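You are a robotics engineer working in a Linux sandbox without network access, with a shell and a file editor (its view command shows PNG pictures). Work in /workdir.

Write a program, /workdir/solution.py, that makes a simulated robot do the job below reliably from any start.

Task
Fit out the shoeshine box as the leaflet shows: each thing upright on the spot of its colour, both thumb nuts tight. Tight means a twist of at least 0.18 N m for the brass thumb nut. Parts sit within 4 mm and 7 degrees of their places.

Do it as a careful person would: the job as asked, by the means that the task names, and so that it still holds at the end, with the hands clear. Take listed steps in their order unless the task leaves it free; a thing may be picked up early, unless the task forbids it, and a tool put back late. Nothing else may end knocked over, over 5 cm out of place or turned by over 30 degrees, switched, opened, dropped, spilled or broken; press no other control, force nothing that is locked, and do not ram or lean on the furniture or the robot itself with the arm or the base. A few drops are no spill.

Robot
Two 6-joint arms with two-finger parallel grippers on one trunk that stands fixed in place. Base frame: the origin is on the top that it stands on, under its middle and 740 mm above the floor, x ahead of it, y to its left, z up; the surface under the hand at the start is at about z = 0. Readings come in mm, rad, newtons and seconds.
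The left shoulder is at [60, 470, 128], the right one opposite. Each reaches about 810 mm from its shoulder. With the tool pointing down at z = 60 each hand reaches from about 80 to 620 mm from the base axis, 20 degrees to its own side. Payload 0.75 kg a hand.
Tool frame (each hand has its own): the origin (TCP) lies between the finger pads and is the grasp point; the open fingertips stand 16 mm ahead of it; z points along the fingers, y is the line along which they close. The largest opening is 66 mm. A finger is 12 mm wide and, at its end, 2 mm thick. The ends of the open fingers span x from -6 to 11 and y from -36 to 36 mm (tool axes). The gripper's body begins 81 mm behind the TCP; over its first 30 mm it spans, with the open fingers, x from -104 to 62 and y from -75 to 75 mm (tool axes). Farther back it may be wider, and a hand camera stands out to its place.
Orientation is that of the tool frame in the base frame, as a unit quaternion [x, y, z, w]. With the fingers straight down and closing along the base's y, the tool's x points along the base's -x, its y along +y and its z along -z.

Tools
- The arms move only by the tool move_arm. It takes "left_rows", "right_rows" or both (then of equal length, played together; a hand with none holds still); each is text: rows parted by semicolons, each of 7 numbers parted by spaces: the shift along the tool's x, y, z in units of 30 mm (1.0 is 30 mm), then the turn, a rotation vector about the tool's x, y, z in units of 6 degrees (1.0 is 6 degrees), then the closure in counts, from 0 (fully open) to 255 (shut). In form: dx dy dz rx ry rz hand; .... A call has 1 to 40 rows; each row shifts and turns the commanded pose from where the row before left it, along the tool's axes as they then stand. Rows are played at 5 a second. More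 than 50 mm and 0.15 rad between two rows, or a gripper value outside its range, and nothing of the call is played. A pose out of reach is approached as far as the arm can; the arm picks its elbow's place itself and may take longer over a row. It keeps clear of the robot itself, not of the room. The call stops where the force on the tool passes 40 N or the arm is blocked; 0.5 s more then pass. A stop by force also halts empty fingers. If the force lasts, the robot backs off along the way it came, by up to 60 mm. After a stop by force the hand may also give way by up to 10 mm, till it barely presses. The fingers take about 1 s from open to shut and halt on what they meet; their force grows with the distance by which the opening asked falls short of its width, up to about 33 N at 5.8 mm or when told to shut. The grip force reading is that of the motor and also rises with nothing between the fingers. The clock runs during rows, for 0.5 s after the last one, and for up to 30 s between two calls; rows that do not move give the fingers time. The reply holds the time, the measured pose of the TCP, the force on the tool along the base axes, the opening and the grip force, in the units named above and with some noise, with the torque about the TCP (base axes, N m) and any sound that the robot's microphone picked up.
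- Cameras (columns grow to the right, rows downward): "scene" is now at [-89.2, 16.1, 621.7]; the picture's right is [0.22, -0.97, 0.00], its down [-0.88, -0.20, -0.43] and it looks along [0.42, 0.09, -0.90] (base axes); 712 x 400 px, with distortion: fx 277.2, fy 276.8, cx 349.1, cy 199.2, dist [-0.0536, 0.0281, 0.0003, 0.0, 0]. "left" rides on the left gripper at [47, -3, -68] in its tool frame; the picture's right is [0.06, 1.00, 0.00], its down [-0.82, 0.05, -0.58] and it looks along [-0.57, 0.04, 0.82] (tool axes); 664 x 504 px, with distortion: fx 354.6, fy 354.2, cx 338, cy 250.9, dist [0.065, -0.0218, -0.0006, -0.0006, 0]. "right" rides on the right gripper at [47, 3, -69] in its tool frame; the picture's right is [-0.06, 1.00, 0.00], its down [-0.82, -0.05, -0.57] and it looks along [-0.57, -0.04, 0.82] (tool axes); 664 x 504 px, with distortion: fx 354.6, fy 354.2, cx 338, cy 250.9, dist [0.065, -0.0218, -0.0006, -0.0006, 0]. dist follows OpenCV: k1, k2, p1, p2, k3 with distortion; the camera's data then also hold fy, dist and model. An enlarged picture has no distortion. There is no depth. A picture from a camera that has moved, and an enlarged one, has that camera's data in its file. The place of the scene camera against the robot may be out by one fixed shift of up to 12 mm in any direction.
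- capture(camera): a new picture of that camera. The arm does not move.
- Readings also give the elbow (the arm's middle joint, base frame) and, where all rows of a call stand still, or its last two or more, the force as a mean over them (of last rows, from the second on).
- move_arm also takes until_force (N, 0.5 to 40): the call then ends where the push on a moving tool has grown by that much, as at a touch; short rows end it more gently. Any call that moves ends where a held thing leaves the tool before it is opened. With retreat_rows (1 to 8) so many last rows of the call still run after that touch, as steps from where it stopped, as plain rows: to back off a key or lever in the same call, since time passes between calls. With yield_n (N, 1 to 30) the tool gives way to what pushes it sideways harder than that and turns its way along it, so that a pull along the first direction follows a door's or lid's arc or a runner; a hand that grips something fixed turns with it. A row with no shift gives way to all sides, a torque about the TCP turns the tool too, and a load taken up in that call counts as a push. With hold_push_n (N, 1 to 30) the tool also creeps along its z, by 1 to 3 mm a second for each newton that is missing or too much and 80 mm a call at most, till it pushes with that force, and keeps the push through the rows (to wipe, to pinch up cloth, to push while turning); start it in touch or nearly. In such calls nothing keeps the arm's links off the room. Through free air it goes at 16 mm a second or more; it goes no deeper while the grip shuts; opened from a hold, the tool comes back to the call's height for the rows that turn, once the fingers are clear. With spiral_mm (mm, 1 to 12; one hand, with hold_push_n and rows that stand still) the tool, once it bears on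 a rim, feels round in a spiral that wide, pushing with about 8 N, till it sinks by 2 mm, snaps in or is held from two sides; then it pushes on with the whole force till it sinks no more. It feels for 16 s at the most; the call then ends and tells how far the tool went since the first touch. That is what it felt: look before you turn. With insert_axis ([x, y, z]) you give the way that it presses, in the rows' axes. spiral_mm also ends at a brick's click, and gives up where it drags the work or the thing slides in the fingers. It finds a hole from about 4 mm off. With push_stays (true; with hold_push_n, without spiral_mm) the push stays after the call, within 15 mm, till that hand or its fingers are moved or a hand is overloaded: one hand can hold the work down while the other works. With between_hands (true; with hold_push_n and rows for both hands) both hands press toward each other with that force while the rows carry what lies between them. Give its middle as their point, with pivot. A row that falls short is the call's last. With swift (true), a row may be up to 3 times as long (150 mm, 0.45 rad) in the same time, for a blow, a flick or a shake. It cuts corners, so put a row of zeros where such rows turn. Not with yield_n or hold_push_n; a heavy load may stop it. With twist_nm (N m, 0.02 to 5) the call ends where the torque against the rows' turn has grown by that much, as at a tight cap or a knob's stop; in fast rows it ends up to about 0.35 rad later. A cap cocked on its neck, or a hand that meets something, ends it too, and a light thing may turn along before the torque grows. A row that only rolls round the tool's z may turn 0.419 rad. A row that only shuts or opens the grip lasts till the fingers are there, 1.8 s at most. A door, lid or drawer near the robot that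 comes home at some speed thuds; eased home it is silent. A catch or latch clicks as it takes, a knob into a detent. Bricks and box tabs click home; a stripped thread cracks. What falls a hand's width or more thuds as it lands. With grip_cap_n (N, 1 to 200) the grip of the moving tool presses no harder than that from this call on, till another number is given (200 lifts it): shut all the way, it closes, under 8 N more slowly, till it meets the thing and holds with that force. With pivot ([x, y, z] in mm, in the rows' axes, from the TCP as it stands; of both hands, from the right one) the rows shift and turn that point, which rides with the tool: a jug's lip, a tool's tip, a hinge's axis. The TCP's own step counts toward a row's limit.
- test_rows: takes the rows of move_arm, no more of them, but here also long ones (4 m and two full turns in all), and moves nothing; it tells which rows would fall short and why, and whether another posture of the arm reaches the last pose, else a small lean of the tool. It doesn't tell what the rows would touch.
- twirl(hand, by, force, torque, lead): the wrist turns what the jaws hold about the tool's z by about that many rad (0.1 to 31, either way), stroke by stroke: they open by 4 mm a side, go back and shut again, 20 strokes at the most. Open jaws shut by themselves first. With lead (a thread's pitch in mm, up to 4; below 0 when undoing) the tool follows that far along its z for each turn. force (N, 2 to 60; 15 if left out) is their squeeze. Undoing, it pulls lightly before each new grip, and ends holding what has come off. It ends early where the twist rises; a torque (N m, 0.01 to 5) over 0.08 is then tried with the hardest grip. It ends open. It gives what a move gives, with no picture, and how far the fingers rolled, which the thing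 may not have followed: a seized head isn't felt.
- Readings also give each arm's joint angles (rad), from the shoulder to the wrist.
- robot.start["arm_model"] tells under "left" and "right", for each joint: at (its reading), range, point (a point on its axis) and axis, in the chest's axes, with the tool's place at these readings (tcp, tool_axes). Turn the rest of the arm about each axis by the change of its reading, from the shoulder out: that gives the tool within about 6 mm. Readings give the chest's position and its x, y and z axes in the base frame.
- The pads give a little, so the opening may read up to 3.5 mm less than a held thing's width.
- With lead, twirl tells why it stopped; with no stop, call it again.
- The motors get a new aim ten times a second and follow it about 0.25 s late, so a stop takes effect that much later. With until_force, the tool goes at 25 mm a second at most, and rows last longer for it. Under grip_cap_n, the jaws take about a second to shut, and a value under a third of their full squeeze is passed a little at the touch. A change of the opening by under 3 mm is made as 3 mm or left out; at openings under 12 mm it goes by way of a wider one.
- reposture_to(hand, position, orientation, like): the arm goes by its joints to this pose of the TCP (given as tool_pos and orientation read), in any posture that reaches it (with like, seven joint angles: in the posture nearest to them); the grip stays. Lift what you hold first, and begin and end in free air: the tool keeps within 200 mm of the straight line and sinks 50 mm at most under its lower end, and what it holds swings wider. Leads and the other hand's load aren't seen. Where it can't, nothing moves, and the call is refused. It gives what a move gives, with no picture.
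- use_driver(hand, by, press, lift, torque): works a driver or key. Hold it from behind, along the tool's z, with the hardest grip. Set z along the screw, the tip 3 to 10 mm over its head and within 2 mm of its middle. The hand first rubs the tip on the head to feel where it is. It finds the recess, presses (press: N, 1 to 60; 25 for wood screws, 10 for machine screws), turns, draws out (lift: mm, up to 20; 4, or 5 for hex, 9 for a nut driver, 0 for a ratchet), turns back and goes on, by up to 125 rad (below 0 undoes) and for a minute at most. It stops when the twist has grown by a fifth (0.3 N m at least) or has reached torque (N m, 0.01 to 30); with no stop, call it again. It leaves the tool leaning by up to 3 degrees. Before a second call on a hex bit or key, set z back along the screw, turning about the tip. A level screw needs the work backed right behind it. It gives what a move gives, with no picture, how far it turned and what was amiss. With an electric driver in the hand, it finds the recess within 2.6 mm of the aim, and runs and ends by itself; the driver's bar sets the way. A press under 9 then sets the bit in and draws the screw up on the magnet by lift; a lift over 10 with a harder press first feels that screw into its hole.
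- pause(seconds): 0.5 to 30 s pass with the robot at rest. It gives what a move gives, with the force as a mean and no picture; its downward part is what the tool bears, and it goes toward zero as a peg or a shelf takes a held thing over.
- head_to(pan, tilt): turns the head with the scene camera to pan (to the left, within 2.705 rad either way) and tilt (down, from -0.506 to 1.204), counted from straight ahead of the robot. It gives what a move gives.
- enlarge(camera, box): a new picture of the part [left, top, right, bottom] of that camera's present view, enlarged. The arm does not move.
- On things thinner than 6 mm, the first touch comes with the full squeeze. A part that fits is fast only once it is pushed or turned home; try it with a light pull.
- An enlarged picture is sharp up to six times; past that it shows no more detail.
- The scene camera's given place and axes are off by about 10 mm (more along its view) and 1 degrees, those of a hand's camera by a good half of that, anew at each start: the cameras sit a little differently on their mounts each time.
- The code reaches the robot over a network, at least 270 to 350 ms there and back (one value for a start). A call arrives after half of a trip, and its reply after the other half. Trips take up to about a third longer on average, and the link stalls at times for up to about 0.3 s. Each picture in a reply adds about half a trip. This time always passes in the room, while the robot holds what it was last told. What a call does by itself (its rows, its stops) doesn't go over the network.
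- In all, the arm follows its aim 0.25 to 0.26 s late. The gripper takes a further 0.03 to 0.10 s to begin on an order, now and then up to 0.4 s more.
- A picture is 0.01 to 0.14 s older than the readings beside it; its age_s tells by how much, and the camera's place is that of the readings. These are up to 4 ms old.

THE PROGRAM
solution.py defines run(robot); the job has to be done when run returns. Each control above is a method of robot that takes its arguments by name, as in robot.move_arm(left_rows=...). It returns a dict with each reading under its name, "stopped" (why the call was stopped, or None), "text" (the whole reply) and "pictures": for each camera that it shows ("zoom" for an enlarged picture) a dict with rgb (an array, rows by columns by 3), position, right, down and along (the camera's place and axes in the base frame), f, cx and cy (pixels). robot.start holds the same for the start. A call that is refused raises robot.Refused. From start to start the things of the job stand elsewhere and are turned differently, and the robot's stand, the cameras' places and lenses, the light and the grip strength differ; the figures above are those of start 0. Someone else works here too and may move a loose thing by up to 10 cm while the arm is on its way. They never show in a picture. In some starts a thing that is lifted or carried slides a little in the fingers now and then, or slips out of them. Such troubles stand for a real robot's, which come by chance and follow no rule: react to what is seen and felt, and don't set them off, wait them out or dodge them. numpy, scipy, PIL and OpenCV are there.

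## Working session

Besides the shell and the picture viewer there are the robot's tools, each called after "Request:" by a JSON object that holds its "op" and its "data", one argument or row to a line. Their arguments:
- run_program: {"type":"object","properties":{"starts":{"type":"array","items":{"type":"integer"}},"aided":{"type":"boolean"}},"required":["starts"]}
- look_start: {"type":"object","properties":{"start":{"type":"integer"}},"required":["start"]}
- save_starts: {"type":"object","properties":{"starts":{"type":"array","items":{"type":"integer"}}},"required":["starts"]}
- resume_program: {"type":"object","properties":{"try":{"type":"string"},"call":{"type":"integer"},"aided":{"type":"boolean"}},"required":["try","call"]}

Start 0 reads:
time: 0.0
left_tool_pos: [333.9, 110.8, 232.7]
left_orientation: [0.003, 1.0, 0.006, -0.005]
left_contact_force: [0.2, 0.0, 0.9]
left_moment: [0.0, -0.03, -0.02]
left_opening: 66.0
left_grip_force: 0.0
left_joint angles: [0.918, 0.349, 0.0, 1.08, 0.002, 1.73, 0.913]
left_elbow: [155.9, 344.0, 390.0]
right_tool_pos: [315.8, -157.5, 259.1]
right_orientation: [-0.003, 1.0, -0.005, -0.003]
right_contact_force: [0.3, -0.7, -0.3]
right_moment: [0.05, 0.01, 0.0]
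right_opening: 66.0
right_grip_force: 0.0
right_joint angles: [0.885, 0.171, 0.0, 1.248, 0.0, 1.737, 0.88]
right_elbow: [130.0, -384.9, 414.2]
chest position: [0.1, -0.1, 128.0]
chest axes: [[1.0, 0.0004, 0.0], [-0.0004, 1.0, 0.0], [0.0, 0.0, 1.0]]
head pan, tilt: [0.223, 1.129]
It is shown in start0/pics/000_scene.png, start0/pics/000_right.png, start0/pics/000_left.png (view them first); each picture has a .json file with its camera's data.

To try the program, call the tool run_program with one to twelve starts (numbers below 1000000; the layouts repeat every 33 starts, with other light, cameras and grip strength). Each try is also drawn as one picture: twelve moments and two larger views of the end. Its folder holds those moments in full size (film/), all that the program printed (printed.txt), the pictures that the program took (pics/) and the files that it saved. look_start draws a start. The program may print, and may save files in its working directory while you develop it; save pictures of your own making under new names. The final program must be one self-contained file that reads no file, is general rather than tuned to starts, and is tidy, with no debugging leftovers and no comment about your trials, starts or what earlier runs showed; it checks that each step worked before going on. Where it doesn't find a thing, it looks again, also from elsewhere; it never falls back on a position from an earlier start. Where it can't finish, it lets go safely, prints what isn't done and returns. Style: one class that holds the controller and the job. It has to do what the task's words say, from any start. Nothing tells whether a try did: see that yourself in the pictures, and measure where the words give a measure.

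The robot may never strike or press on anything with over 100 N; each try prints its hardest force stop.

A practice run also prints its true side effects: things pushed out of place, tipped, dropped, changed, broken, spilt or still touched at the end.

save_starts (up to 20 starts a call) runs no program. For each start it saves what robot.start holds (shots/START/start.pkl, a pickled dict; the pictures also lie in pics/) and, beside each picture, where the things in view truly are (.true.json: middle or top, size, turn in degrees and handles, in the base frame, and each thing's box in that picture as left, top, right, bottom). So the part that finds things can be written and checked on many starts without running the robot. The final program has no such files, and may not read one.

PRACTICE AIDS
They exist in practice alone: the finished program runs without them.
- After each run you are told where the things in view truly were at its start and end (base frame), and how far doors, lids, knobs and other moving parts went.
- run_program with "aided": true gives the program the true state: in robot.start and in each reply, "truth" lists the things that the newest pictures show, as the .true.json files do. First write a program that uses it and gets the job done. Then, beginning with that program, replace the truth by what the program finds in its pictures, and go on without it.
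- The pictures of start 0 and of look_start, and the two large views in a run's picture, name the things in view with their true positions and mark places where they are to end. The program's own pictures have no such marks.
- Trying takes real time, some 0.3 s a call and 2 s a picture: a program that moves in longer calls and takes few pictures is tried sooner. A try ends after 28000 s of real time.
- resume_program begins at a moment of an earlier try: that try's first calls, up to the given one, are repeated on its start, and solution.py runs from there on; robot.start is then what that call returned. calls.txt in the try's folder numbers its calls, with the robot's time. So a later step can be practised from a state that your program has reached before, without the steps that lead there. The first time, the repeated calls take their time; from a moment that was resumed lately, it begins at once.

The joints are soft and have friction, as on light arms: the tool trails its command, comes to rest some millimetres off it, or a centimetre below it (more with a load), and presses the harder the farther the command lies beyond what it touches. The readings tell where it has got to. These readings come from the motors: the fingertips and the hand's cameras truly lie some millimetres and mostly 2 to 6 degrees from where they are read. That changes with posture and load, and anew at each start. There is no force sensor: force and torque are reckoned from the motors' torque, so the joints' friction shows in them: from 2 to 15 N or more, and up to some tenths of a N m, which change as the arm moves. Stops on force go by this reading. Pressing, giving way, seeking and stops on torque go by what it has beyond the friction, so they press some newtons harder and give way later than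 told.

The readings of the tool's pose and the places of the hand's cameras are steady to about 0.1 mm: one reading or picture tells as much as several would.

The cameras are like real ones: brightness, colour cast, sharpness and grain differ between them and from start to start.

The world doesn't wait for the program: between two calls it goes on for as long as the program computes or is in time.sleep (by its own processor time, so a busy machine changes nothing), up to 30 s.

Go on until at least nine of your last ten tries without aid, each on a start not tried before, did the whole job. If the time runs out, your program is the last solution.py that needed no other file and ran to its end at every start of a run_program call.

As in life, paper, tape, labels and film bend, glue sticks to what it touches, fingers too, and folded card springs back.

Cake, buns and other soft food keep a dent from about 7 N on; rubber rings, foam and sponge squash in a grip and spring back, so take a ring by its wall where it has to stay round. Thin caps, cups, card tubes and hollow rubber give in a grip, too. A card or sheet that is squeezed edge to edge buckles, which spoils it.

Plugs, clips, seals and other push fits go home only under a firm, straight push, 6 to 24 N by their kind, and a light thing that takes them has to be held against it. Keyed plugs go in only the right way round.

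```bash
cd /workdir; ls -laR . | head -50; cat start0/pics/*.json; nproc; free -g; python3 -c "import cv2, numpy, scipy; print(cv2.__version__, numpy.__version__, scipy.__version__)"; pip list 2>/dev/null
```

```text
.:
total 16
drwxr-xr-x  4 agent agent 4096 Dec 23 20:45 .
drwxr-xr-x 22 root  root  4096 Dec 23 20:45 ..
drwxr-xr-x  2 agent agent 4096 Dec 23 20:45 pics
drwxr-xr-x  3 agent agent 4096 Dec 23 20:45 start0

./pics:
total 8
drwxr-xr-x 2 agent agent 4096 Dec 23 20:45 .
drwxr-xr-x 4 agent agent 4096 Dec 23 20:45 ..

./start0:
total 12
drwxr-xr-x 3 agent agent 4096 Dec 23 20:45 .
drwxr-xr-x 4 agent agent 4096 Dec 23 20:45 ..
drwxr-xr-x 2 agent agent 4096 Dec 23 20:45 pics

./start0/pics:
total 1276
drwxr-xr-x 2 agent agent   4096 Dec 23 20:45 .
drwxr-xr-x 3 agent agent   4096 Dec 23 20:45 ..
-rw-r--r-- 1 agent agent    273 Jan  1  1970 000_left.json
-rw-r--r-- 1 agent agent 424188 Jan  1  1970 000_left.png
-rw-r--r-- 1 agent agent    277 Jan  1  1970 000_right.json
-rw-r--r-- 1 agent agent 418459 Jan  1  1970 000_right.png
-rw-r--r-- 1 agent agent    269 Jan  1  1970 000_scene.json
-rw-r--r-- 1 agent agent 437042 Jan  1  1970 000_scene.png
{"position": [287.9, 107.0, 301.4], "right": [-0.0548, 0.9984, 0.0134], "down": [0.822, 0.0374, 0.5683], "along": [0.5669, 0.0422, -0.8228], "f": 354.6, "cx": 338.0, "cy": 250.9, "fy": 354.2, "dist": [0.065, -0.0218, -0.0006, -0.0006, 0], "model": "radial", "age_s": 0.017}{"position": [269.7, -153.9, 327.4], "right": [0.0555, 0.9984, -0.0104], "down": [0.8204, -0.0398, 0.5705], "along": [0.5691, -0.0402, -0.8212], "f": 354.6, "cx": 338.0, "cy": 250.9, "fy": 354.2, "dist": [0.065, -0.0218, -0.0006, -0.0006, 0], "model": "radial", "age_s": 0.024}{"position": [-89.2, 16.1, 621.7], "right": [0.2225, -0.9749, 0.0], "down": [-0.8818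, -0.2012, -0.4266], "along": [0.4159, 0.0949, -0.9044], "f": 277.2, "cx": 349.1, "cy": 199.2, "fy": 276.8, "dist": [-0.0536, 0.0281, 0.0003, 0.0, 0], "model": "radial", "age_s": 0.043}2
               total        used        free      shared  buff/cache   available
Mem:               3           0           3           0           0           3
Swap:              0           0           0
4.12.0 2.3.5 1.16.1
```

View /workdir/start0/pics/000_scene.png

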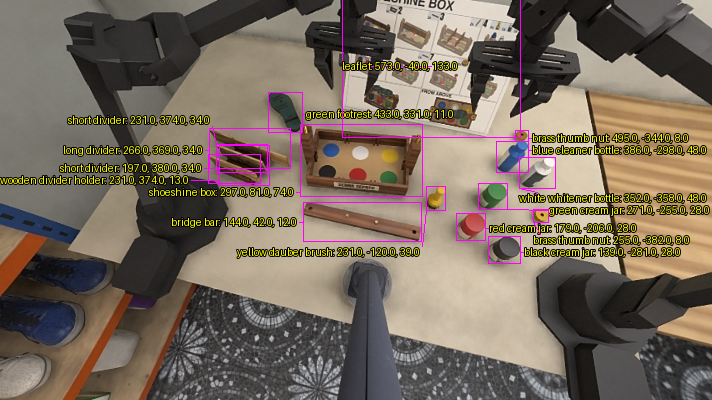

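View /workdir/start0/pics/000_left.png

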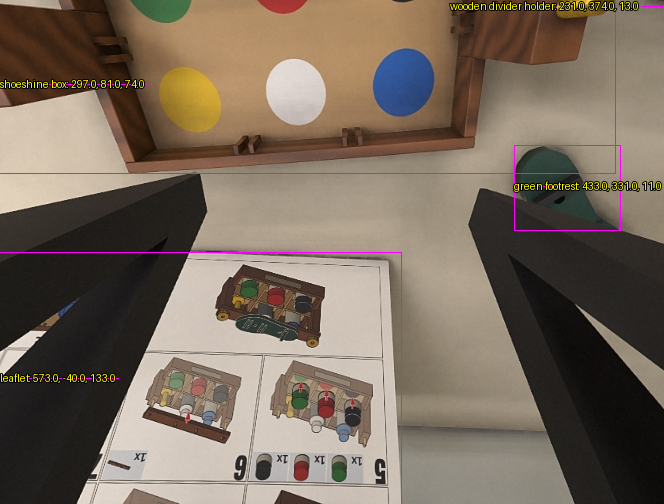

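View /workdir/start0/pics/000_right.png

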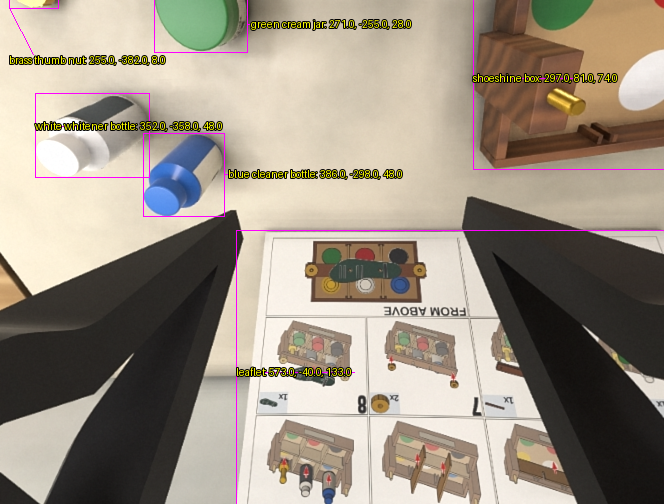

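Request:
{"op": "save_starts", "data": {
  "starts": [0,1,2,3,4,5,6,7,8,9,10,11,12,13,14,15,16,17,18,19]
}}

```text
shots/0: start.pkl, pics/000_scene.true.json, pics/000_right.true.json, pics/000_left.true.json
shots/1: start.pkl, pics/000_scene.true.json, pics/000_right.true.json, pics/000_left.true.json
shots/2: start.pkl, pics/000_scene.true.json, pics/000_right.true.json, pics/000_left.true.json
shots/3: start.pkl, pics/000_scene.true.json, pics/000_right.true.json, pics/000_left.true.json
shots/4: start.pkl, pics/000_scene.true.json, pics/000_right.true.json, pics/000_left.true.json
shots/5: start.pkl, pics/000_scene.true.json, pics/000_right.true.json, pics/000_left.true.json
shots/6: start.pkl, pics/000_scene.true.json, pics/000_right.true.json, pics/000_left.true.json
shots/7: start.pkl, pics/000_scene.true.json, pics/000_right.true.json, pics/000_left.true.json
shots/8: start.pkl, pics/000_scene.true.json, pics/000_right.true.json, pics/000_left.true.json
shots/9: start.pkl, pics/000_scene.true.json, pics/000_right.true.json, pics/000_left.true.json
shots/10: start.pkl, pics/000_scene.true.json, pics/000_right.true.json, pics/000_left.true.json
shots/11: start.pkl, pics/000_scene.true.json, pics/000_right.true.json, pics/000_left.true.json
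shots/12: start.pkl, pics/000_scene.true.json, pics/000_right.true.json, pics/000_left.true.json
shots/13: start.pkl, pics/000_scene.true.json, pics/000_right.true.json, pics/000_left.true.json
shots/14: start.pkl, pics/000_scene.true.json, pics/000_right.true.json, pics/000_left.true.json
shots/15: start.pkl, pics/000_scene.true.json, pics/000_right.true.json, pics/000_left.true.json
shots/16: start.pkl, pics/000_scene.true.json, pics/000_right.true.json, pics/000_left.true.json
shots/17: start.pkl, pics/000_scene.true.json, pics/000_right.true.json, pics/000_left.true.json
shots/18: start.pkl, pics/000_scene.true.json, pics/000_right.true.json, pics/000_left.true.json
shots/19: start.pkl, pics/000_scene.true.json, pics/000_right.true.json, pics/000_left.true.json
```

Request:
{"op": "look_start", "data": {
  "start": 1
}}

```text
time: 0.0
left_tool_pos: [333.0, 115.4, 233.3]
left_orientation: [0.003, 1.0, 0.006, -0.005]
left_contact_force: [-0.5, 0.1, 0.3]
left_moment: [-0.01, 0.03, -0.05]
left_opening: 66.1
left_grip_force: 0.0
left_joint angles: [0.915, 0.332, 0.0, 1.103, 0.0, 1.724, 0.909]
left_elbow: [154.0, 348.0, 392.0]
right_tool_pos: [349.1, -227.8, 255.2]
right_orientation: [-0.003, 1.0, -0.003, -0.006]
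right_contact_force: [-0.1, -0.1, 0.9]
right_moment: [-0.01, -0.02, 0.0]
right_opening: 66.1
right_grip_force: 0.0
right_joint angles: [0.696, 0.073, 0.0, 1.389, 0.002, 1.693, 0.691]
right_elbow: [123.0, -418.0, 423.1]
chest position: [0.1, -0.1, 128.2]
chest axes: [[1.0, 0.0004, 0.0], [-0.0004, 1.0, 0.0], [0.0, 0.0, 1.0]]
head pan, tilt: [-0.01, 0.96]
pictures: runs/002_start1/pics/000_scene.png, runs/002_start1/pics/000_right.png, runs/002_start1/pics/000_left.png
```

```bash
cd /workdir; ls -R shots/0 runs; cat shots/0/pics/000_scene.true.json; echo; python3 -c "
import pickle
d=pickle.load(open('shots/0/start.pkl','rb'))
for k,v in d.items():
    if k=='pictures':
        for c,p in v.items(): print(c,{kk:(vv if kk!='rgb' else vv.shape) for kk,vv in p.items()})
    else: print(k,repr(v))
"
```

```text
runs:
002_start1

runs/002_start1:
pics

runs/002_start1/pics:
000_left.json
000_left.png
000_right.json
000_right.png
000_scene.json
000_scene.png

shots/0:
pics
start.pkl

shots/0/pics:
000_left.json
000_left.png
000_left.true.json
000_right.json
000_right.png
000_right.true.json
000_scene.json
000_scene.png
000_scene.true.json
{"time_s": 0.0, "things": [{"name": "shoeshine box", "centre": [297.0, 81.0, 74.0], "size": [272.0, 152.0, 147.0], "yaw": -83.0, "tilt": 0, "foot_top_z": [0.0, 147.0], "box": [300, 124, 422, 196]}, {"name": "long divider", "centre": [266.0, 369.0, 34.0], "size": [230.0, 5.0, 44.0], "yaw": -100.0, "tilt": 0, "foot_top_z": [12.0, 56.0], "box": [209, 128, 290, 168]}, {"name": "short divider", "centre": [197.0, 380.0, 34.0], "size": [134.0, 5.0, 44.0], "yaw": -100.0, "tilt": 0, "foot_top_z": [12.0, 56.0], "box": [208, 154, 260, 183]}, {"name": "short divider", "centre": [231.0, 374.0, 34.0], "size": [134.0, 5.0, 44.0], "yaw": -100.0, "tilt": 0, "foot_top_z":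 [12.0, 56.0], "box": [216, 144, 267, 172]}, {"name": "blue cleaner bottle", "centre": [386.0, -298.0, 48.0], "size": [40.0, 40.0, 95.0], "yaw": 89.0, "tilt": 0, "foot_top_z": [0.0, 95.0], "box": [496, 141, 528, 172]}, {"name": "white whitener bottle", "centre": [352.0, -358.0, 48.0], "size": [40.0, 40.0, 95.0], "yaw": -14.0, "tilt": 0, "foot_top_z": [0.0, 95.0], "box": [519, 157, 555, 188]}, {"name": "yellow dauber brush", "centre": [231.0, -120.0, 39.0], "size": [34.0, 34.0, 78.0], "yaw": 125.0, "tilt": 0, "foot_top_z": [0.0, 78.0], "box": [426, 186, 445, 210]}, {"name": "black cream jar", "centre": [139.0, -281.0, 28.0], "size": [46.0, 46.0, 56.0], "yaw": -74.0, "tilt": 0, "foot_top_z": [0.0, 56.0], "box": [488, 236, 520, 263]}, {"name": "red cream jar", "centre": [179.0, -206.0, 28.0], "size": [46.0, 46.0, 56.0], "yaw": 151.0, "tilt": 0, "foot_top_z": [0.0, 56.0], "box": [456, 213, 485, 240]}, {"name": "green cream jar", "centre": [271.0, -255.0, 28.0], "size": [46.0, 46.0, 56.0], "yaw": 126.0, "tilt": 0, "foot_top_z": [0.0, 56.0], "box": [478, 183, 507, 209]}, {"name": "bridge bar", "centre": [144.0, 42.0, 12.0], "size": [280.0, 32.0, 23.0], "yaw": -90.0, "tilt": 0, "foot_top_z": [0.0, 23.0], "box": [303, 202, 421, 241]}, {"name": "green footrest", "centre": [433.0, 331.0, 11.0], "size": [168.0, 61.0, 22.0], "yaw": 42.0, "tilt": 0, "foot_top_z": [0.0, 22.0], "box": [268, 92, 302, 132]}, {"name": "brass thumb nut", "centre": [255.0, -382.0, 8.0], "size": [30.0, 30.0, 16.0], "yaw": -102.0, "tilt": 0, "foot_top_z": [0.0, 16.0], "box": [533, 209, 548, 222]}, {"name": "brass thumb nut", "centre": [495.0, -344.0, 8.0], "size": [30.0, 30.0, 16.0], "yaw": 14.0, "tilt": 0, "foot_top_z": [0.0, 16.0], "box": [515, 130, 528, 141]}, {"name": "leaflet", "centre": [573.0, -40.0, 133.0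], "size": [420.0, 193.0, 265.0], "yaw": -91.0, "tilt": 0, "foot_top_z": [0.0, 265.0], "box": [342, -3, 520, 137]}, {"name": "wooden divider holder", "centre": [231.0, 374.0, 13.0], "size": [100.0, 90.0, 26.0], "yaw": -100.0, "tilt": 0, "foot_top_z": [0.0, 26.0], "box": [219, 145, 269, 185]}]}
stopped None
text 'time: 0.0\nleft_tool_pos: [333.9, 110.8, 232.7]\nleft_orientation: [0.003, 1.0, 0.006, -0.005]\nleft_contact_force: [0.2, 0.0, 0.9]\nleft_moment: [0.0, -0.03, -0.02]\nleft_opening: 66.0\nleft_grip_force: 0.0\nleft_joint angles: [0.918, 0.349, 0.0, 1.08, 0.002, 1.73, 0.913]\nleft_elbow: [155.9, 344.0, 390.0]\nright_tool_pos: [315.8, -157.5, 259.1]\nright_orientation: [-0.003, 1.0, -0.005, -0.003]\nright_contact_force: [0.3, -0.7, -0.3]\nright_moment: [0.05, 0.01, 0.0]\nright_opening: 66.0\nright_grip_force: 0.0\nright_joint angles: [0.885, 0.171, 0.0, 1.248, 0.0, 1.737, 0.88]\nright_elbow: [130.0, -384.9, 414.2]\nchest position: [0.1, -0.1, 128.0]\nchest axes: [[1.0, 0.0004, 0.0], [-0.0004, 1.0, 0.0], [0.0, 0.0, 1.0]]\nhead pan, tilt: [0.223, 1.129]'
time 0.0
left_tool_pos [333.9, 110.8, 232.7]
left_orientation [0.003, 1.0, 0.006, -0.005]
left_contact_force [0.2, 0.0, 0.9]
left_moment [0.0, -0.03, -0.02]
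left_opening 66.0
left_grip_force 0.0
left_joint angles [0.918, 0.349, 0.0, 1.08, 0.002, 1.73, 0.913]
left_elbow [155.9, 344.0, 390.0]
right_tool_pos [315.8, -157.5, 259.1]
right_orientation [-0.003, 1.0, -0.005, -0.003]
right_contact_force [0.3, -0.7, -0.3]
right_moment [0.05, 0.01, 0.0]
right_opening 66.0
right_grip_force 0.0
right_joint angles [0.885, 0.171, 0.0, 1.248, 0.0, 1.737, 0.88]
right_elbow [130.0, -384.9, 414.2]
chest position [0.1, -0.1, 128.0]
chest axes [[1.0, 0.0004, 0.0], [-0.0004, 1.0, 0.0], [0.0, 0.0, 1.0]]
head pan, tilt [0.223, 1.129]
scene {'position': array([-89.2,  16.1, 621.7]), 'right': array([ 0.2225, -0.9749,  0.    ]), 'down': array([-0.8818, -0.2012, -0.4266]), 'along': array([ 0.4159,  0.0949, -0.9044]), 'f': 277.2, 'cx': 349.1, 'cy': 199.2, 'fy': 276.8, 'dist': array([-0.0536,  0.0281,  0.0003,  0.    ,  0.    ]), 'model': 'radial', 'age_s': 0.043, 'rgb': (400, 712, 3)}
right {'position': array([ 269.7, -153.9,  327.4]), 'right': array([ 0.0555,  0.9984, -0.0104]), 'down': array([ 0.8204, -0.0398,  0.5705]), 'along': array([ 0.5691, -0.0402, -0.8212]), 'f': 354.6, 'cx': 338.0, 'cy': 250.9, 'fy': 354.2, 'dist': array([ 0.065 , -0.0218, -0.0006, -0.0006,  0.    ]), 'model': 'radial', 'age_s': 0.024, 'rgb': (504, 664, 3)}
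left {'position': array([287.9, 107. , 301.4]), 'right': array([-0.0548,  0.9984,  0.0134]), 'down': array([0.822 , 0.0374, 0.5683]), 'along': array([ 0.5669,  0.0422, -0.8228]), 'f': 354.6, 'cx': 338.0, 'cy': 250.9, 'fy': 354.2, 'dist': array([ 0.065 , -0.0218, -0.0006, -0.0006,  0.    ]), 'model': 'radial', 'age_s': 0.017, 'rgb': (504, 664, 3)}
arm_model {'left': {'at': [0.91839, 0.34819, 0.0, 1.08018, 0.00122, 1.7298, 0.91298], 'range': [[-3.05433, 3.05433], [-1.81514, 1.22173], [0.0, 0.0], [0.03491, 3.10669], [-3.05433, 3.05433], [-1.8326, 2.19911], [-3.05433, 3.05433]], 'point': [[60.0, 470.0, -48.0], [60.0, 470.0, 0.0], [60.0, 470.0, 0.0], [156.1, 344.2, 261.7], [276.3, 186.9, 290.1], [336.4, 108.2, 304.3], [335.2, 109.5, 199.5]], 'axis': [[0.0, 0.0, -1.0], [0.7946, 0.6071, 0.0], [0.0, 0.0, 0.0], [0.7946, 0.6071, 0.0], [-0.6009, 0.7866, -0.1419], [0.7947, 0.6069, -0.0012], [0.0111, -0.0125, 0.9999]], 'slides': [False, False, False, False, False, False, False], 'tcp': [334.3, 110.7, 104.6], 'tool_axes': [[-0.9999, 0.0048, 0.0104], [0.0049, 0.9999, 0.0124], [-0.0103, 0.0125, -0.9999]]}, 'right': {'at': [0.88523, 0.17104, 0.0, 1.24774, -0.00035, 1.7366, 0.88017], 'range': [[-3.05433, 3.05433], [-1.81514, 1.22173], [0.0, 0.0], [0.03491, 3.10669], [-3.05433, 3.05433], [-1.8326, 2.19911], [-3.05433, 3.05433]], 'point': [[60.0, -470.0, -48.0], [60.0, -470.0, 0.0], [60.0, -470.0, 0.0], [129.5, -385.1, 285.5], [254.6, -232.0, 315.8], [317.2, -155.5, 331.0], [316.3, -156.6, 226.2]], 'axis': [[0.0, 0.0, 1.0], [-0.7741, 0.6331, 0.0], [0.0, 0.0, 0.0], [-0.7741, 0.6331, 0.0], [0.6258, 0.7652, 0.1514], [-0.7741, 0.6331, -0.0003], [-0.0085, -0.0108, -0.9999]], 'slides': [False, False, False, False, False, False, False], 'tcp': [315.6, -157.7, 131.2], 'tool_axes': [[-1.0, -0.0042,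 0.0077], [-0.0043, 0.9999, -0.0107], [-0.0077, -0.0108, -0.9999]]}}
```

View /workdir/runs/002_start1/pics/000_scene.png

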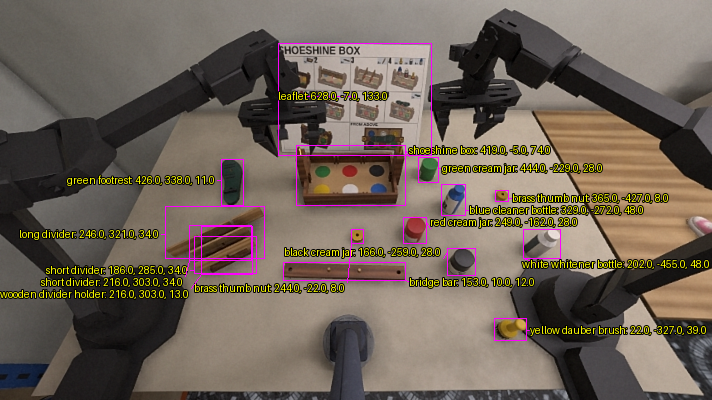

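Request:
{"op": "save_starts", "data": {
  "starts": [20,21,22,23,24,25,26,27,28,29,30,31,32]
}}

```text
shots/20: start.pkl, pics/000_scene.true.json, pics/000_right.true.json, pics/000_left.true.json
shots/21: start.pkl, pics/000_scene.true.json, pics/000_right.true.json, pics/000_left.true.json
shots/22: start.pkl, pics/000_scene.true.json, pics/000_right.true.json, pics/000_left.true.json
shots/23: start.pkl, pics/000_scene.true.json, pics/000_right.true.json, pics/000_left.true.json
shots/24: start.pkl, pics/000_scene.true.json, pics/000_right.true.json, pics/000_left.true.json
shots/25: start.pkl, pics/000_scene.true.json, pics/000_right.true.json, pics/000_left.true.json
shots/26: start.pkl, pics/000_scene.true.json, pics/000_right.true.json, pics/000_left.true.json
shots/27: start.pkl, pics/000_scene.true.json, pics/000_right.true.json, pics/000_left.true.json
shots/28: start.pkl, pics/000_scene.true.json, pics/000_right.true.json, pics/000_left.true.json
shots/29: start.pkl, pics/000_scene.true.json, pics/000_right.true.json, pics/000_left.true.json
shots/30: start.pkl, pics/000_scene.true.json, pics/000_right.true.json, pics/000_left.true.json
shots/31: start.pkl, pics/000_scene.true.json, pics/000_right.true.json, pics/000_left.true.json
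shots/32: start.pkl, pics/000_scene.true.json, pics/000_right.true.json, pics/000_left.true.json
```

```bash
cd /workdir; mkdir -p tmp; cat > tmp/mont.py <<'E'
import cv2, numpy as np, pickle, json
ims=[]
for s in range(33):
    d=pickle.load(open(f'shots/{s}/start.pkl','rb'))
    im=d['scene']['rgb'][:,:,::-1].copy()
    cv2.putText(im,str(s),(10,30),0,1,(0,255,255),2)
    ims.append(im)
while len(ims)%9: ims.append(ims[0]*0)
for k in range(0,len(ims),9):
    g=np.vstack([np.hstack(ims[k+3*r:k+3*r+3]) for r in range(3)])
    cv2.imwrite(f'tmp/m{k//9}.png',g)
for s in range(33):
    t=json.load(open(f'shots/{s}/pics/000_scene.true.json'))['things']
    print(s,' | '.join(f"{x['name'][:9]} {x['centre'][0]:.0f},{x['centre'][1]:.0f},{x['yaw']:.0f}" for x in t if x['name'] not in('short divider',)))
E
python3 tmp/mont.py
```

```text
Traceback (most recent call last):
  File "/workdir/tmp/mont.py", line 5, in <module>
    im=d['scene']['rgb'][:,:,::-1].copy()
       ~^^^^^^^^^
KeyError: 'scene'
```

```bash
cd /workdir; sed -i "s/d\['scene'\]/d['pictures']['scene']/" tmp/mont.py; python3 tmp/mont.py
```

```text
0 shoeshine 297,81,-83 | long divi 266,369,-100 | blue clea 386,-298,89 | white whi 352,-358,-14 | yellow da 231,-120,125 | black cre 139,-281,-74 | red cream 179,-206,151 | green cre 271,-255,126 | bridge ba 144,42,-90 | green foo 433,331,42 | brass thu 255,-382,-102 | brass thu 495,-344,14 | leaflet 573,-40,-91 | wooden di 231,374,-100
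1 shoeshine 419,-5,91 | long divi 246,321,-59 | blue clea 329,-272,150 | white whi 202,-455,78 | yellow da 22,-327,104 | black cre 166,-259,-67 | red cream 249,-162,160 | green cre 444,-229,82 | bridge ba 153,10,-92 | green foo 426,338,13 | brass thu 244,-22,61 | brass thu 365,-427,-13 | wooden di 216,303,-59 | leaflet 628,-7,-92
2 shoeshine 385,55,-80 | long divi 314,349,-74 | blue clea 122,-158,-90 | white whi 356,-337,99 | yellow da 461,-219,177 | black cre 234,-260,-53 | red cream 431,-359,109 | green cre 184,-385,-28 | bridge ba 207,52,-77 | green foo 439,355,-118 | brass thu 112,-77,-154 | brass thu 251,-153,-119 | leaflet 636,-8,-90 | wooden di 281,339,-74
3 shoeshine 331,68,-88 | long divi 288,337,-99 | blue clea 423,-376,73 | white whi 303,-281,-113 | yellow da 465,13,104 | black cre 388,-122,-6 | red cream 407,-213,94 | green cre 78,-162,141 | bridge ba 105,245,106 | green foo 382,349,98 | brass thu 469,-114,164 | brass thu 510,-211,-108 | wooden di 254,342,-99 | leaflet 619,91,-91
4 shoeshine 337,71,-90 | long divi 275,374,-90 | blue clea 335,-284,-179 | white whi 568,-121,87 | yellow da 303,-357,116 | black cre 166,-162,-26 | red cream 394,-180,-56 | green cre 309,-109,79 | bridge ba 188,109,96 | green foo 397,320,-150 | brass thu 479,88,-56 | brass thu 151,-66,-16 | wooden di 240,374,-90 | leaflet 628,154,-89
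5 shoeshine 354,-89,92 | long divi 301,318,-90 | blue clea 557,-444,-55 | white whi 322,-275,-89 | yellow da 365,-415,121 | black cre 420,-305,170 | red cream 181,-161,69 | green cre 90,-241,-88 | bridge ba 158,97,-124 | green foo 416,120,-9 | brass thu 187,-251,77 | brass thu 137,-356,-125 | leaflet 628,45,-92 | wooden di 266,318,-90
6 shoeshine 334,5,-89 | long divi 266,336,-87 | blue clea 444,-421,-174 | white whi 354,-335,-121 | yellow da 150,-214,-95 | black cre 300,-243,-111 | red cream 482,-279,180 | green cre 427,-205,71 | bridge ba 218,33,-91 | green foo 36,219,-63 | brass thu 476,-62,17 | brass thu 156,-87,180 | leaflet 612,74,-90 | wooden di 231,334,-87
7 shoeshine 330,32,-96 | long divi 323,333,-78 | blue clea 379,-195,-90 | white whi 395,-311,10 | yellow da 128,-171,-105 | black cre 197,-96,-102 | red cream 318,-268,125 | green cre 516,-259,154 | bridge ba 144,98,-102 | green foo 532,423,54 | brass thu 302,-398,-66 | brass thu 201,-272,-71 | leaflet 586,75,-76 | wooden di 289,326,-78
8 shoeshine 367,-26,-94 | long divi 225,284,-90 | blue clea 332,-433,-48 | white whi 473,-348,162 | yellow da 259,-320,-153 | black cre 81,-208,98 | red cream 386,-310,90 | green cre 404,-233,-58 | bridge ba 192,-2,-73 | green foo 405,236,100 | brass thu 202,-212,144 | brass thu 460,-432,-104 | leaflet 631,-117,-90 | wooden di 190,283,-90
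9 shoeshine 404,3,88 | long divi 278,313,-89 | blue clea 41,-148,-124 | white whi 323,-214,30 | yellow da 222,-239,180 | black cre 77,-244,22 | red cream 261,-28,31 | green cre 253,-458,-68 | bridge ba 157,37,105 | green foo 416,363,170 | brass thu 492,-423,-32 | brass thu 370,-383,-86 | wooden di 244,312,-89
10 shoeshine 337,-67,-89 | long divi 221,264,-85 | blue clea 316,-408,-170 | white whi 184,-264,138 | yellow da 319,-252,134 | black cre 472,-186,86 | red cream 458,-96,174 | green cre 463,-380,-161 | bridge ba 185,-26,-81 | green foo 355,268,-67 | brass thu 238,-378,8 | brass thu 388,-297,-108 | wooden di 186,261,-85
11 shoeshine 340,80,-89 | long divi 326,342,-113 | blue clea 185,-154,-100 | white whi 207,-321,-128 | yellow da 365,-259,88 | black cre 379,-370,12 | red cream 109,73,-109 | green cre 557,-354,-14 | bridge ba 63,252,129 | green foo 468,202,-89 | brass thu 455,-259,168 | brass thu 274,-103,14 | wooden di 294,355,-113 | leaflet 629,163,-92
12 shoeshine 337,-31,-92 | long divi 228,233,-110 | blue clea 327,-272,136 | white whi 322,-521,-122 | yellow da 395,-286,55 | black cre 114,-239,108 | red cream 460,-105,104 | green cre 202,-334,-57 | bridge ba 152,-38,-63 | green foo 370,310,123 | brass thu 347,-426,174 | brass thu 533,-352,18 | wooden di 195,244,-110 | leaflet 610,-68,-87
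13 shoeshine 350,85,-95 | long divi 237,366,-61 | blue clea 376,-193,176 | white whi 373,-106,10 | yellow da 233,-389,-33 | black cre 454,-242,171 | red cream 148,-80,-85 | green cre 275,-223,-14 | bridge ba 218,108,-87 | green foo 407,333,140 | brass thu 153,-281,-131 | brass thu 549,-376,150 | leaflet 605,137,-90 | wooden di 207,348,-61
14 shoeshine 325,-41,-91 | long divi 373,230,-85 | blue clea 428,-263,-124 | white whi 345,-318,-86 | yellow da 541,-367,124 | black cre 148,-319,-175 | red cream 328,-406,-36 | green cre 280,-248,-18 | bridge ba 214,-30,-90 | green foo 488,289,-57 | brass thu 179,-453,38 | brass thu 152,-29,-83 | wooden di 338,226,-85 | leaflet 617,-30,-90
15 shoeshine 332,47,178 | long divi 259,290,-67 | blue clea 518,-377,-62 | white whi 432,-320,-79 | yellow da 421,-162,-161 | black cre 278,-296,141 | red cream 217,-463,110 | green cre 405,-432,81 | bridge ba 120,-115,90 | green foo 418,301,-119 | brass thu 373,-237,105 | brass thu 237,-89,31 | wooden di 227,276,-67 | leaflet 622,-12,-92
16 shoeshine 378,54,-105 | long divi 320,398,-89 | blue clea 311,-171,-8 | white whi 397,-176,102 | yellow da 234,-250,90 | black cre 125,-218,-28 | red cream 128,-305,87 | green cre 358,-310,-88 | bridge ba 97,133,87 | green foo 426,324,85 | brass thu 216,187,-58 | brass thu 192,-47,91 | wooden di 285,397,-89 | leaflet 621,41,-91
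17 shoeshine 403,83,-97 | long divi 307,353,-110 | blue clea 469,-357,-153 | white whi 220,-150,121 | yellow da 259,-214,6 | black cre 303,-136,0 | red cream 429,-140,1 | green cre 135,-352,-153 | bridge ba 172,95,-95 | green foo 433,336,105 | brass thu 470,-255,2 | brass thu 130,-128,-50 | leaflet 617,70,-90 | wooden di 274,365,-110
18 shoeshine 320,-60,-95 | long divi 272,300,-87 | blue clea 396,-473,44 | white whi 331,-272,-91 | yellow da 289,-342,-70 | black cre 224,-311,-102 | red cream 10,-265,93 | green cre 319,-446,-104 | bridge ba 111,-23,-86 | green foo 394,245,-127 | brass thu 521,-333,37 | brass thu 459,-51,41 | leaflet 627,-30,-92 | wooden di 237,298,-87
19 shoeshine 334,92,-89 | long divi 276,410,-88 | blue clea 495,-303,164 | white whi 130,-20,-30 | yellow da 446,-83,169 | black cre 491,-163,-89 | red cream 252,-413,-25 | green cre 162,-240,120 | bridge ba 209,124,84 | green foo 404,461,-156 | brass thu 407,-229,-98 | brass thu 105,-164,54 | wooden di 241,409,-88 | leaflet 614,94,-86
20 shoeshine 395,-44,-99 | long divi 363,307,-80 | blue clea 412,-245,-50 | white whi 249,-83,164 | yellow da 419,-356,-30 | black cre 375,-465,-58 | red cream 233,-250,142 | green cre 220,-423,27 | bridge ba 130,-120,78 | green foo 186,353,-74 | brass thu 244,100,-108 | brass thu 310,-367,179 | wooden di 329,300,-80 | leaflet 625,-33,-91
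21 shoeshine 323,42,-90 | long divi 252,341,-100 | blue clea 481,-284,153 | white whi 364,-334,134 | yellow da 398,-144,-45 | black cre 215,-356,101 | red cream 114,-96,-167 | green cre 299,-171,-65 | bridge ba 197,-44,-93 | green foo 408,255,177 | brass thu 194,-294,5 | brass thu 487,-350,132 | leaflet 626,36,-88 | wooden di 217,346,-100
22 shoeshine 345,-10,-83 | long divi 286,304,-75 | blue clea 342,-393,164 | white whi 490,-369,-148 | yellow da 364,-233,-78 | black cre 253,-322,41 | red cream 126,-84,-117 | green cre 139,-310,22 | bridge ba 201,-97,-88 | green foo 445,287,-102 | brass thu 480,-128,-102 | brass thu 404,-429,57 | wooden di 252,295,-75 | leaflet 616,27,-92
23 shoeshine 337,-44,-89 | long divi 315,263,-81 | blue clea 342,-295,-56 | white whi 472,42,151 | yellow da 29,-171,-34 | black cre 129,-132,168 | red cream 556,-390,-16 | green cre 198,-219,-86 | bridge ba 118,223,-126 | green foo 437,243,-87 | brass thu 413,-241,-86 | brass thu 194,-424,141 | wooden di 281,257,-81 | leaflet 622,-11,-93
24 shoeshine 318,30,-91 | long divi 322,335,-87 | blue clea 385,-312,34 | white whi 269,-350,-175 | yellow da 205,-313,58 | black cre 135,-142,90 | red cream 457,-31,42 | green cre 262,-182,1 | bridge ba 136,70,-110 | green foo 442,297,-117 | brass thu 544,-200,-140 | brass thu 424,-202,-125 | leaflet 624,87,-91 | wooden di 287,333,-87
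25 shoeshine 350,-19,-91 | long divi 165,198,-91 | blue clea 120,-206,-33 | white whi 290,-277,162 | yellow da 95,-113,161 | black cre 178,-396,29 | red cream 320,-467,-126 | green cre 446,-306,114 | bridge ba 231,52,87 | green foo 430,243,100 | brass thu 473,-194,-138 | brass thu 310,-354,-123 | leaflet 626,-29,-89 | wooden di 130,199,-91
26 shoeshine 282,-21,-88 | long divi 188,270,-75 | blue clea 423,-483,46 | white whi 141,-237,-98 | yellow da 402,-119,-173 | black cre 228,-497,-121 | red cream 285,-281,112 | green cre 432,-269,-103 | bridge ba 115,-41,-106 | green foo 401,247,-90 | brass thu 71,-319,-105 | brass thu 273,-409,-127 | leaflet 572,-22,-90 | wooden di 155,261,-75
27 shoeshine 284,18,-95 | long divi 291,308,-63 | blue clea 149,-172,-90 | white whi 418,-140,-139 | yellow da 211,-364,-18 | black cre 445,-290,8 | red cream 296,-222,120 | green cre 310,-314,-90 | bridge ba 146,28,-90 | green foo 420,240,91 | brass thu 80,-302,95 | brass thu 408,27,66 | wooden di 260,292,-63
28 shoeshine 349,62,-88 | long divi 218,299,-105 | blue clea 319,-342,-137 | white whi 361,-150,92 | yellow da 82,-173,69 | black cre 566,-184,-117 | red cream 221,-299,139 | green cre 364,-229,-83 | bridge ba 221,-15,84 | green foo 393,379,-54 | brass thu 485,125,96 | brass thu 474,-20,100 | wooden di 185,308,-105 | leaflet 620,97,-92
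29 shoeshine 324,56,-90 | long divi 302,393,-88 | blue clea 229,-254,69 | white whi 344,-281,-159 | yellow da 453,-73,74 | black cre 267,-173,77 | red cream 97,-181,-178 | green cre 181,-329,78 | bridge ba 187,101,-83 | green foo 431,330,-32 | brass thu 348,-157,-84 | brass thu 174,-171,114 | wooden di 267,391,-88 | leaflet 627,7,-89
30 shoeshine 300,-123,94 | long divi 174,245,-69 | blue clea 210,-582,25 | white whi 209,-305,4 | yellow da 60,-162,75 | black cre 59,-226,-179 | red cream 399,-460,152 | green cre 78,-331,166 | bridge ba 148,-126,-91 | green foo 332,155,100 | brass thu 293,-426,128 | brass thu 277,-531,-21 | wooden di 141,233,-69
31 shoeshine 306,72,-88 | long divi 249,393,-102 | blue clea 278,-104,-92 | white whi 131,-82,53 | yellow da 346,-414,-171 | black cre 364,-167,-18 | red cream 276,-208,109 | green cre 119,-323,147 | bridge ba 95,202,-80 | green foo 487,370,-70 | brass thu 199,-101,88 | brass thu 170,62,-71 | leaflet 524,7,-86 | wooden di 215,401,-102
32 shoeshine 334,68,109 | long divi 262,377,-86 | blue clea 124,-149,33 | white whi 266,-301,-173 | yellow da 231,-134,-170 | black cre 299,-176,-174 | red cream 374,-221,154 | green cre 473,-320,-147 | bridge ba 129,66,75 | green foo 416,435,-59 | brass thu 110,-283,80 | brass thu 451,-161,137 | leaflet 622,42,-90 | wooden di 227,375,-86
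```

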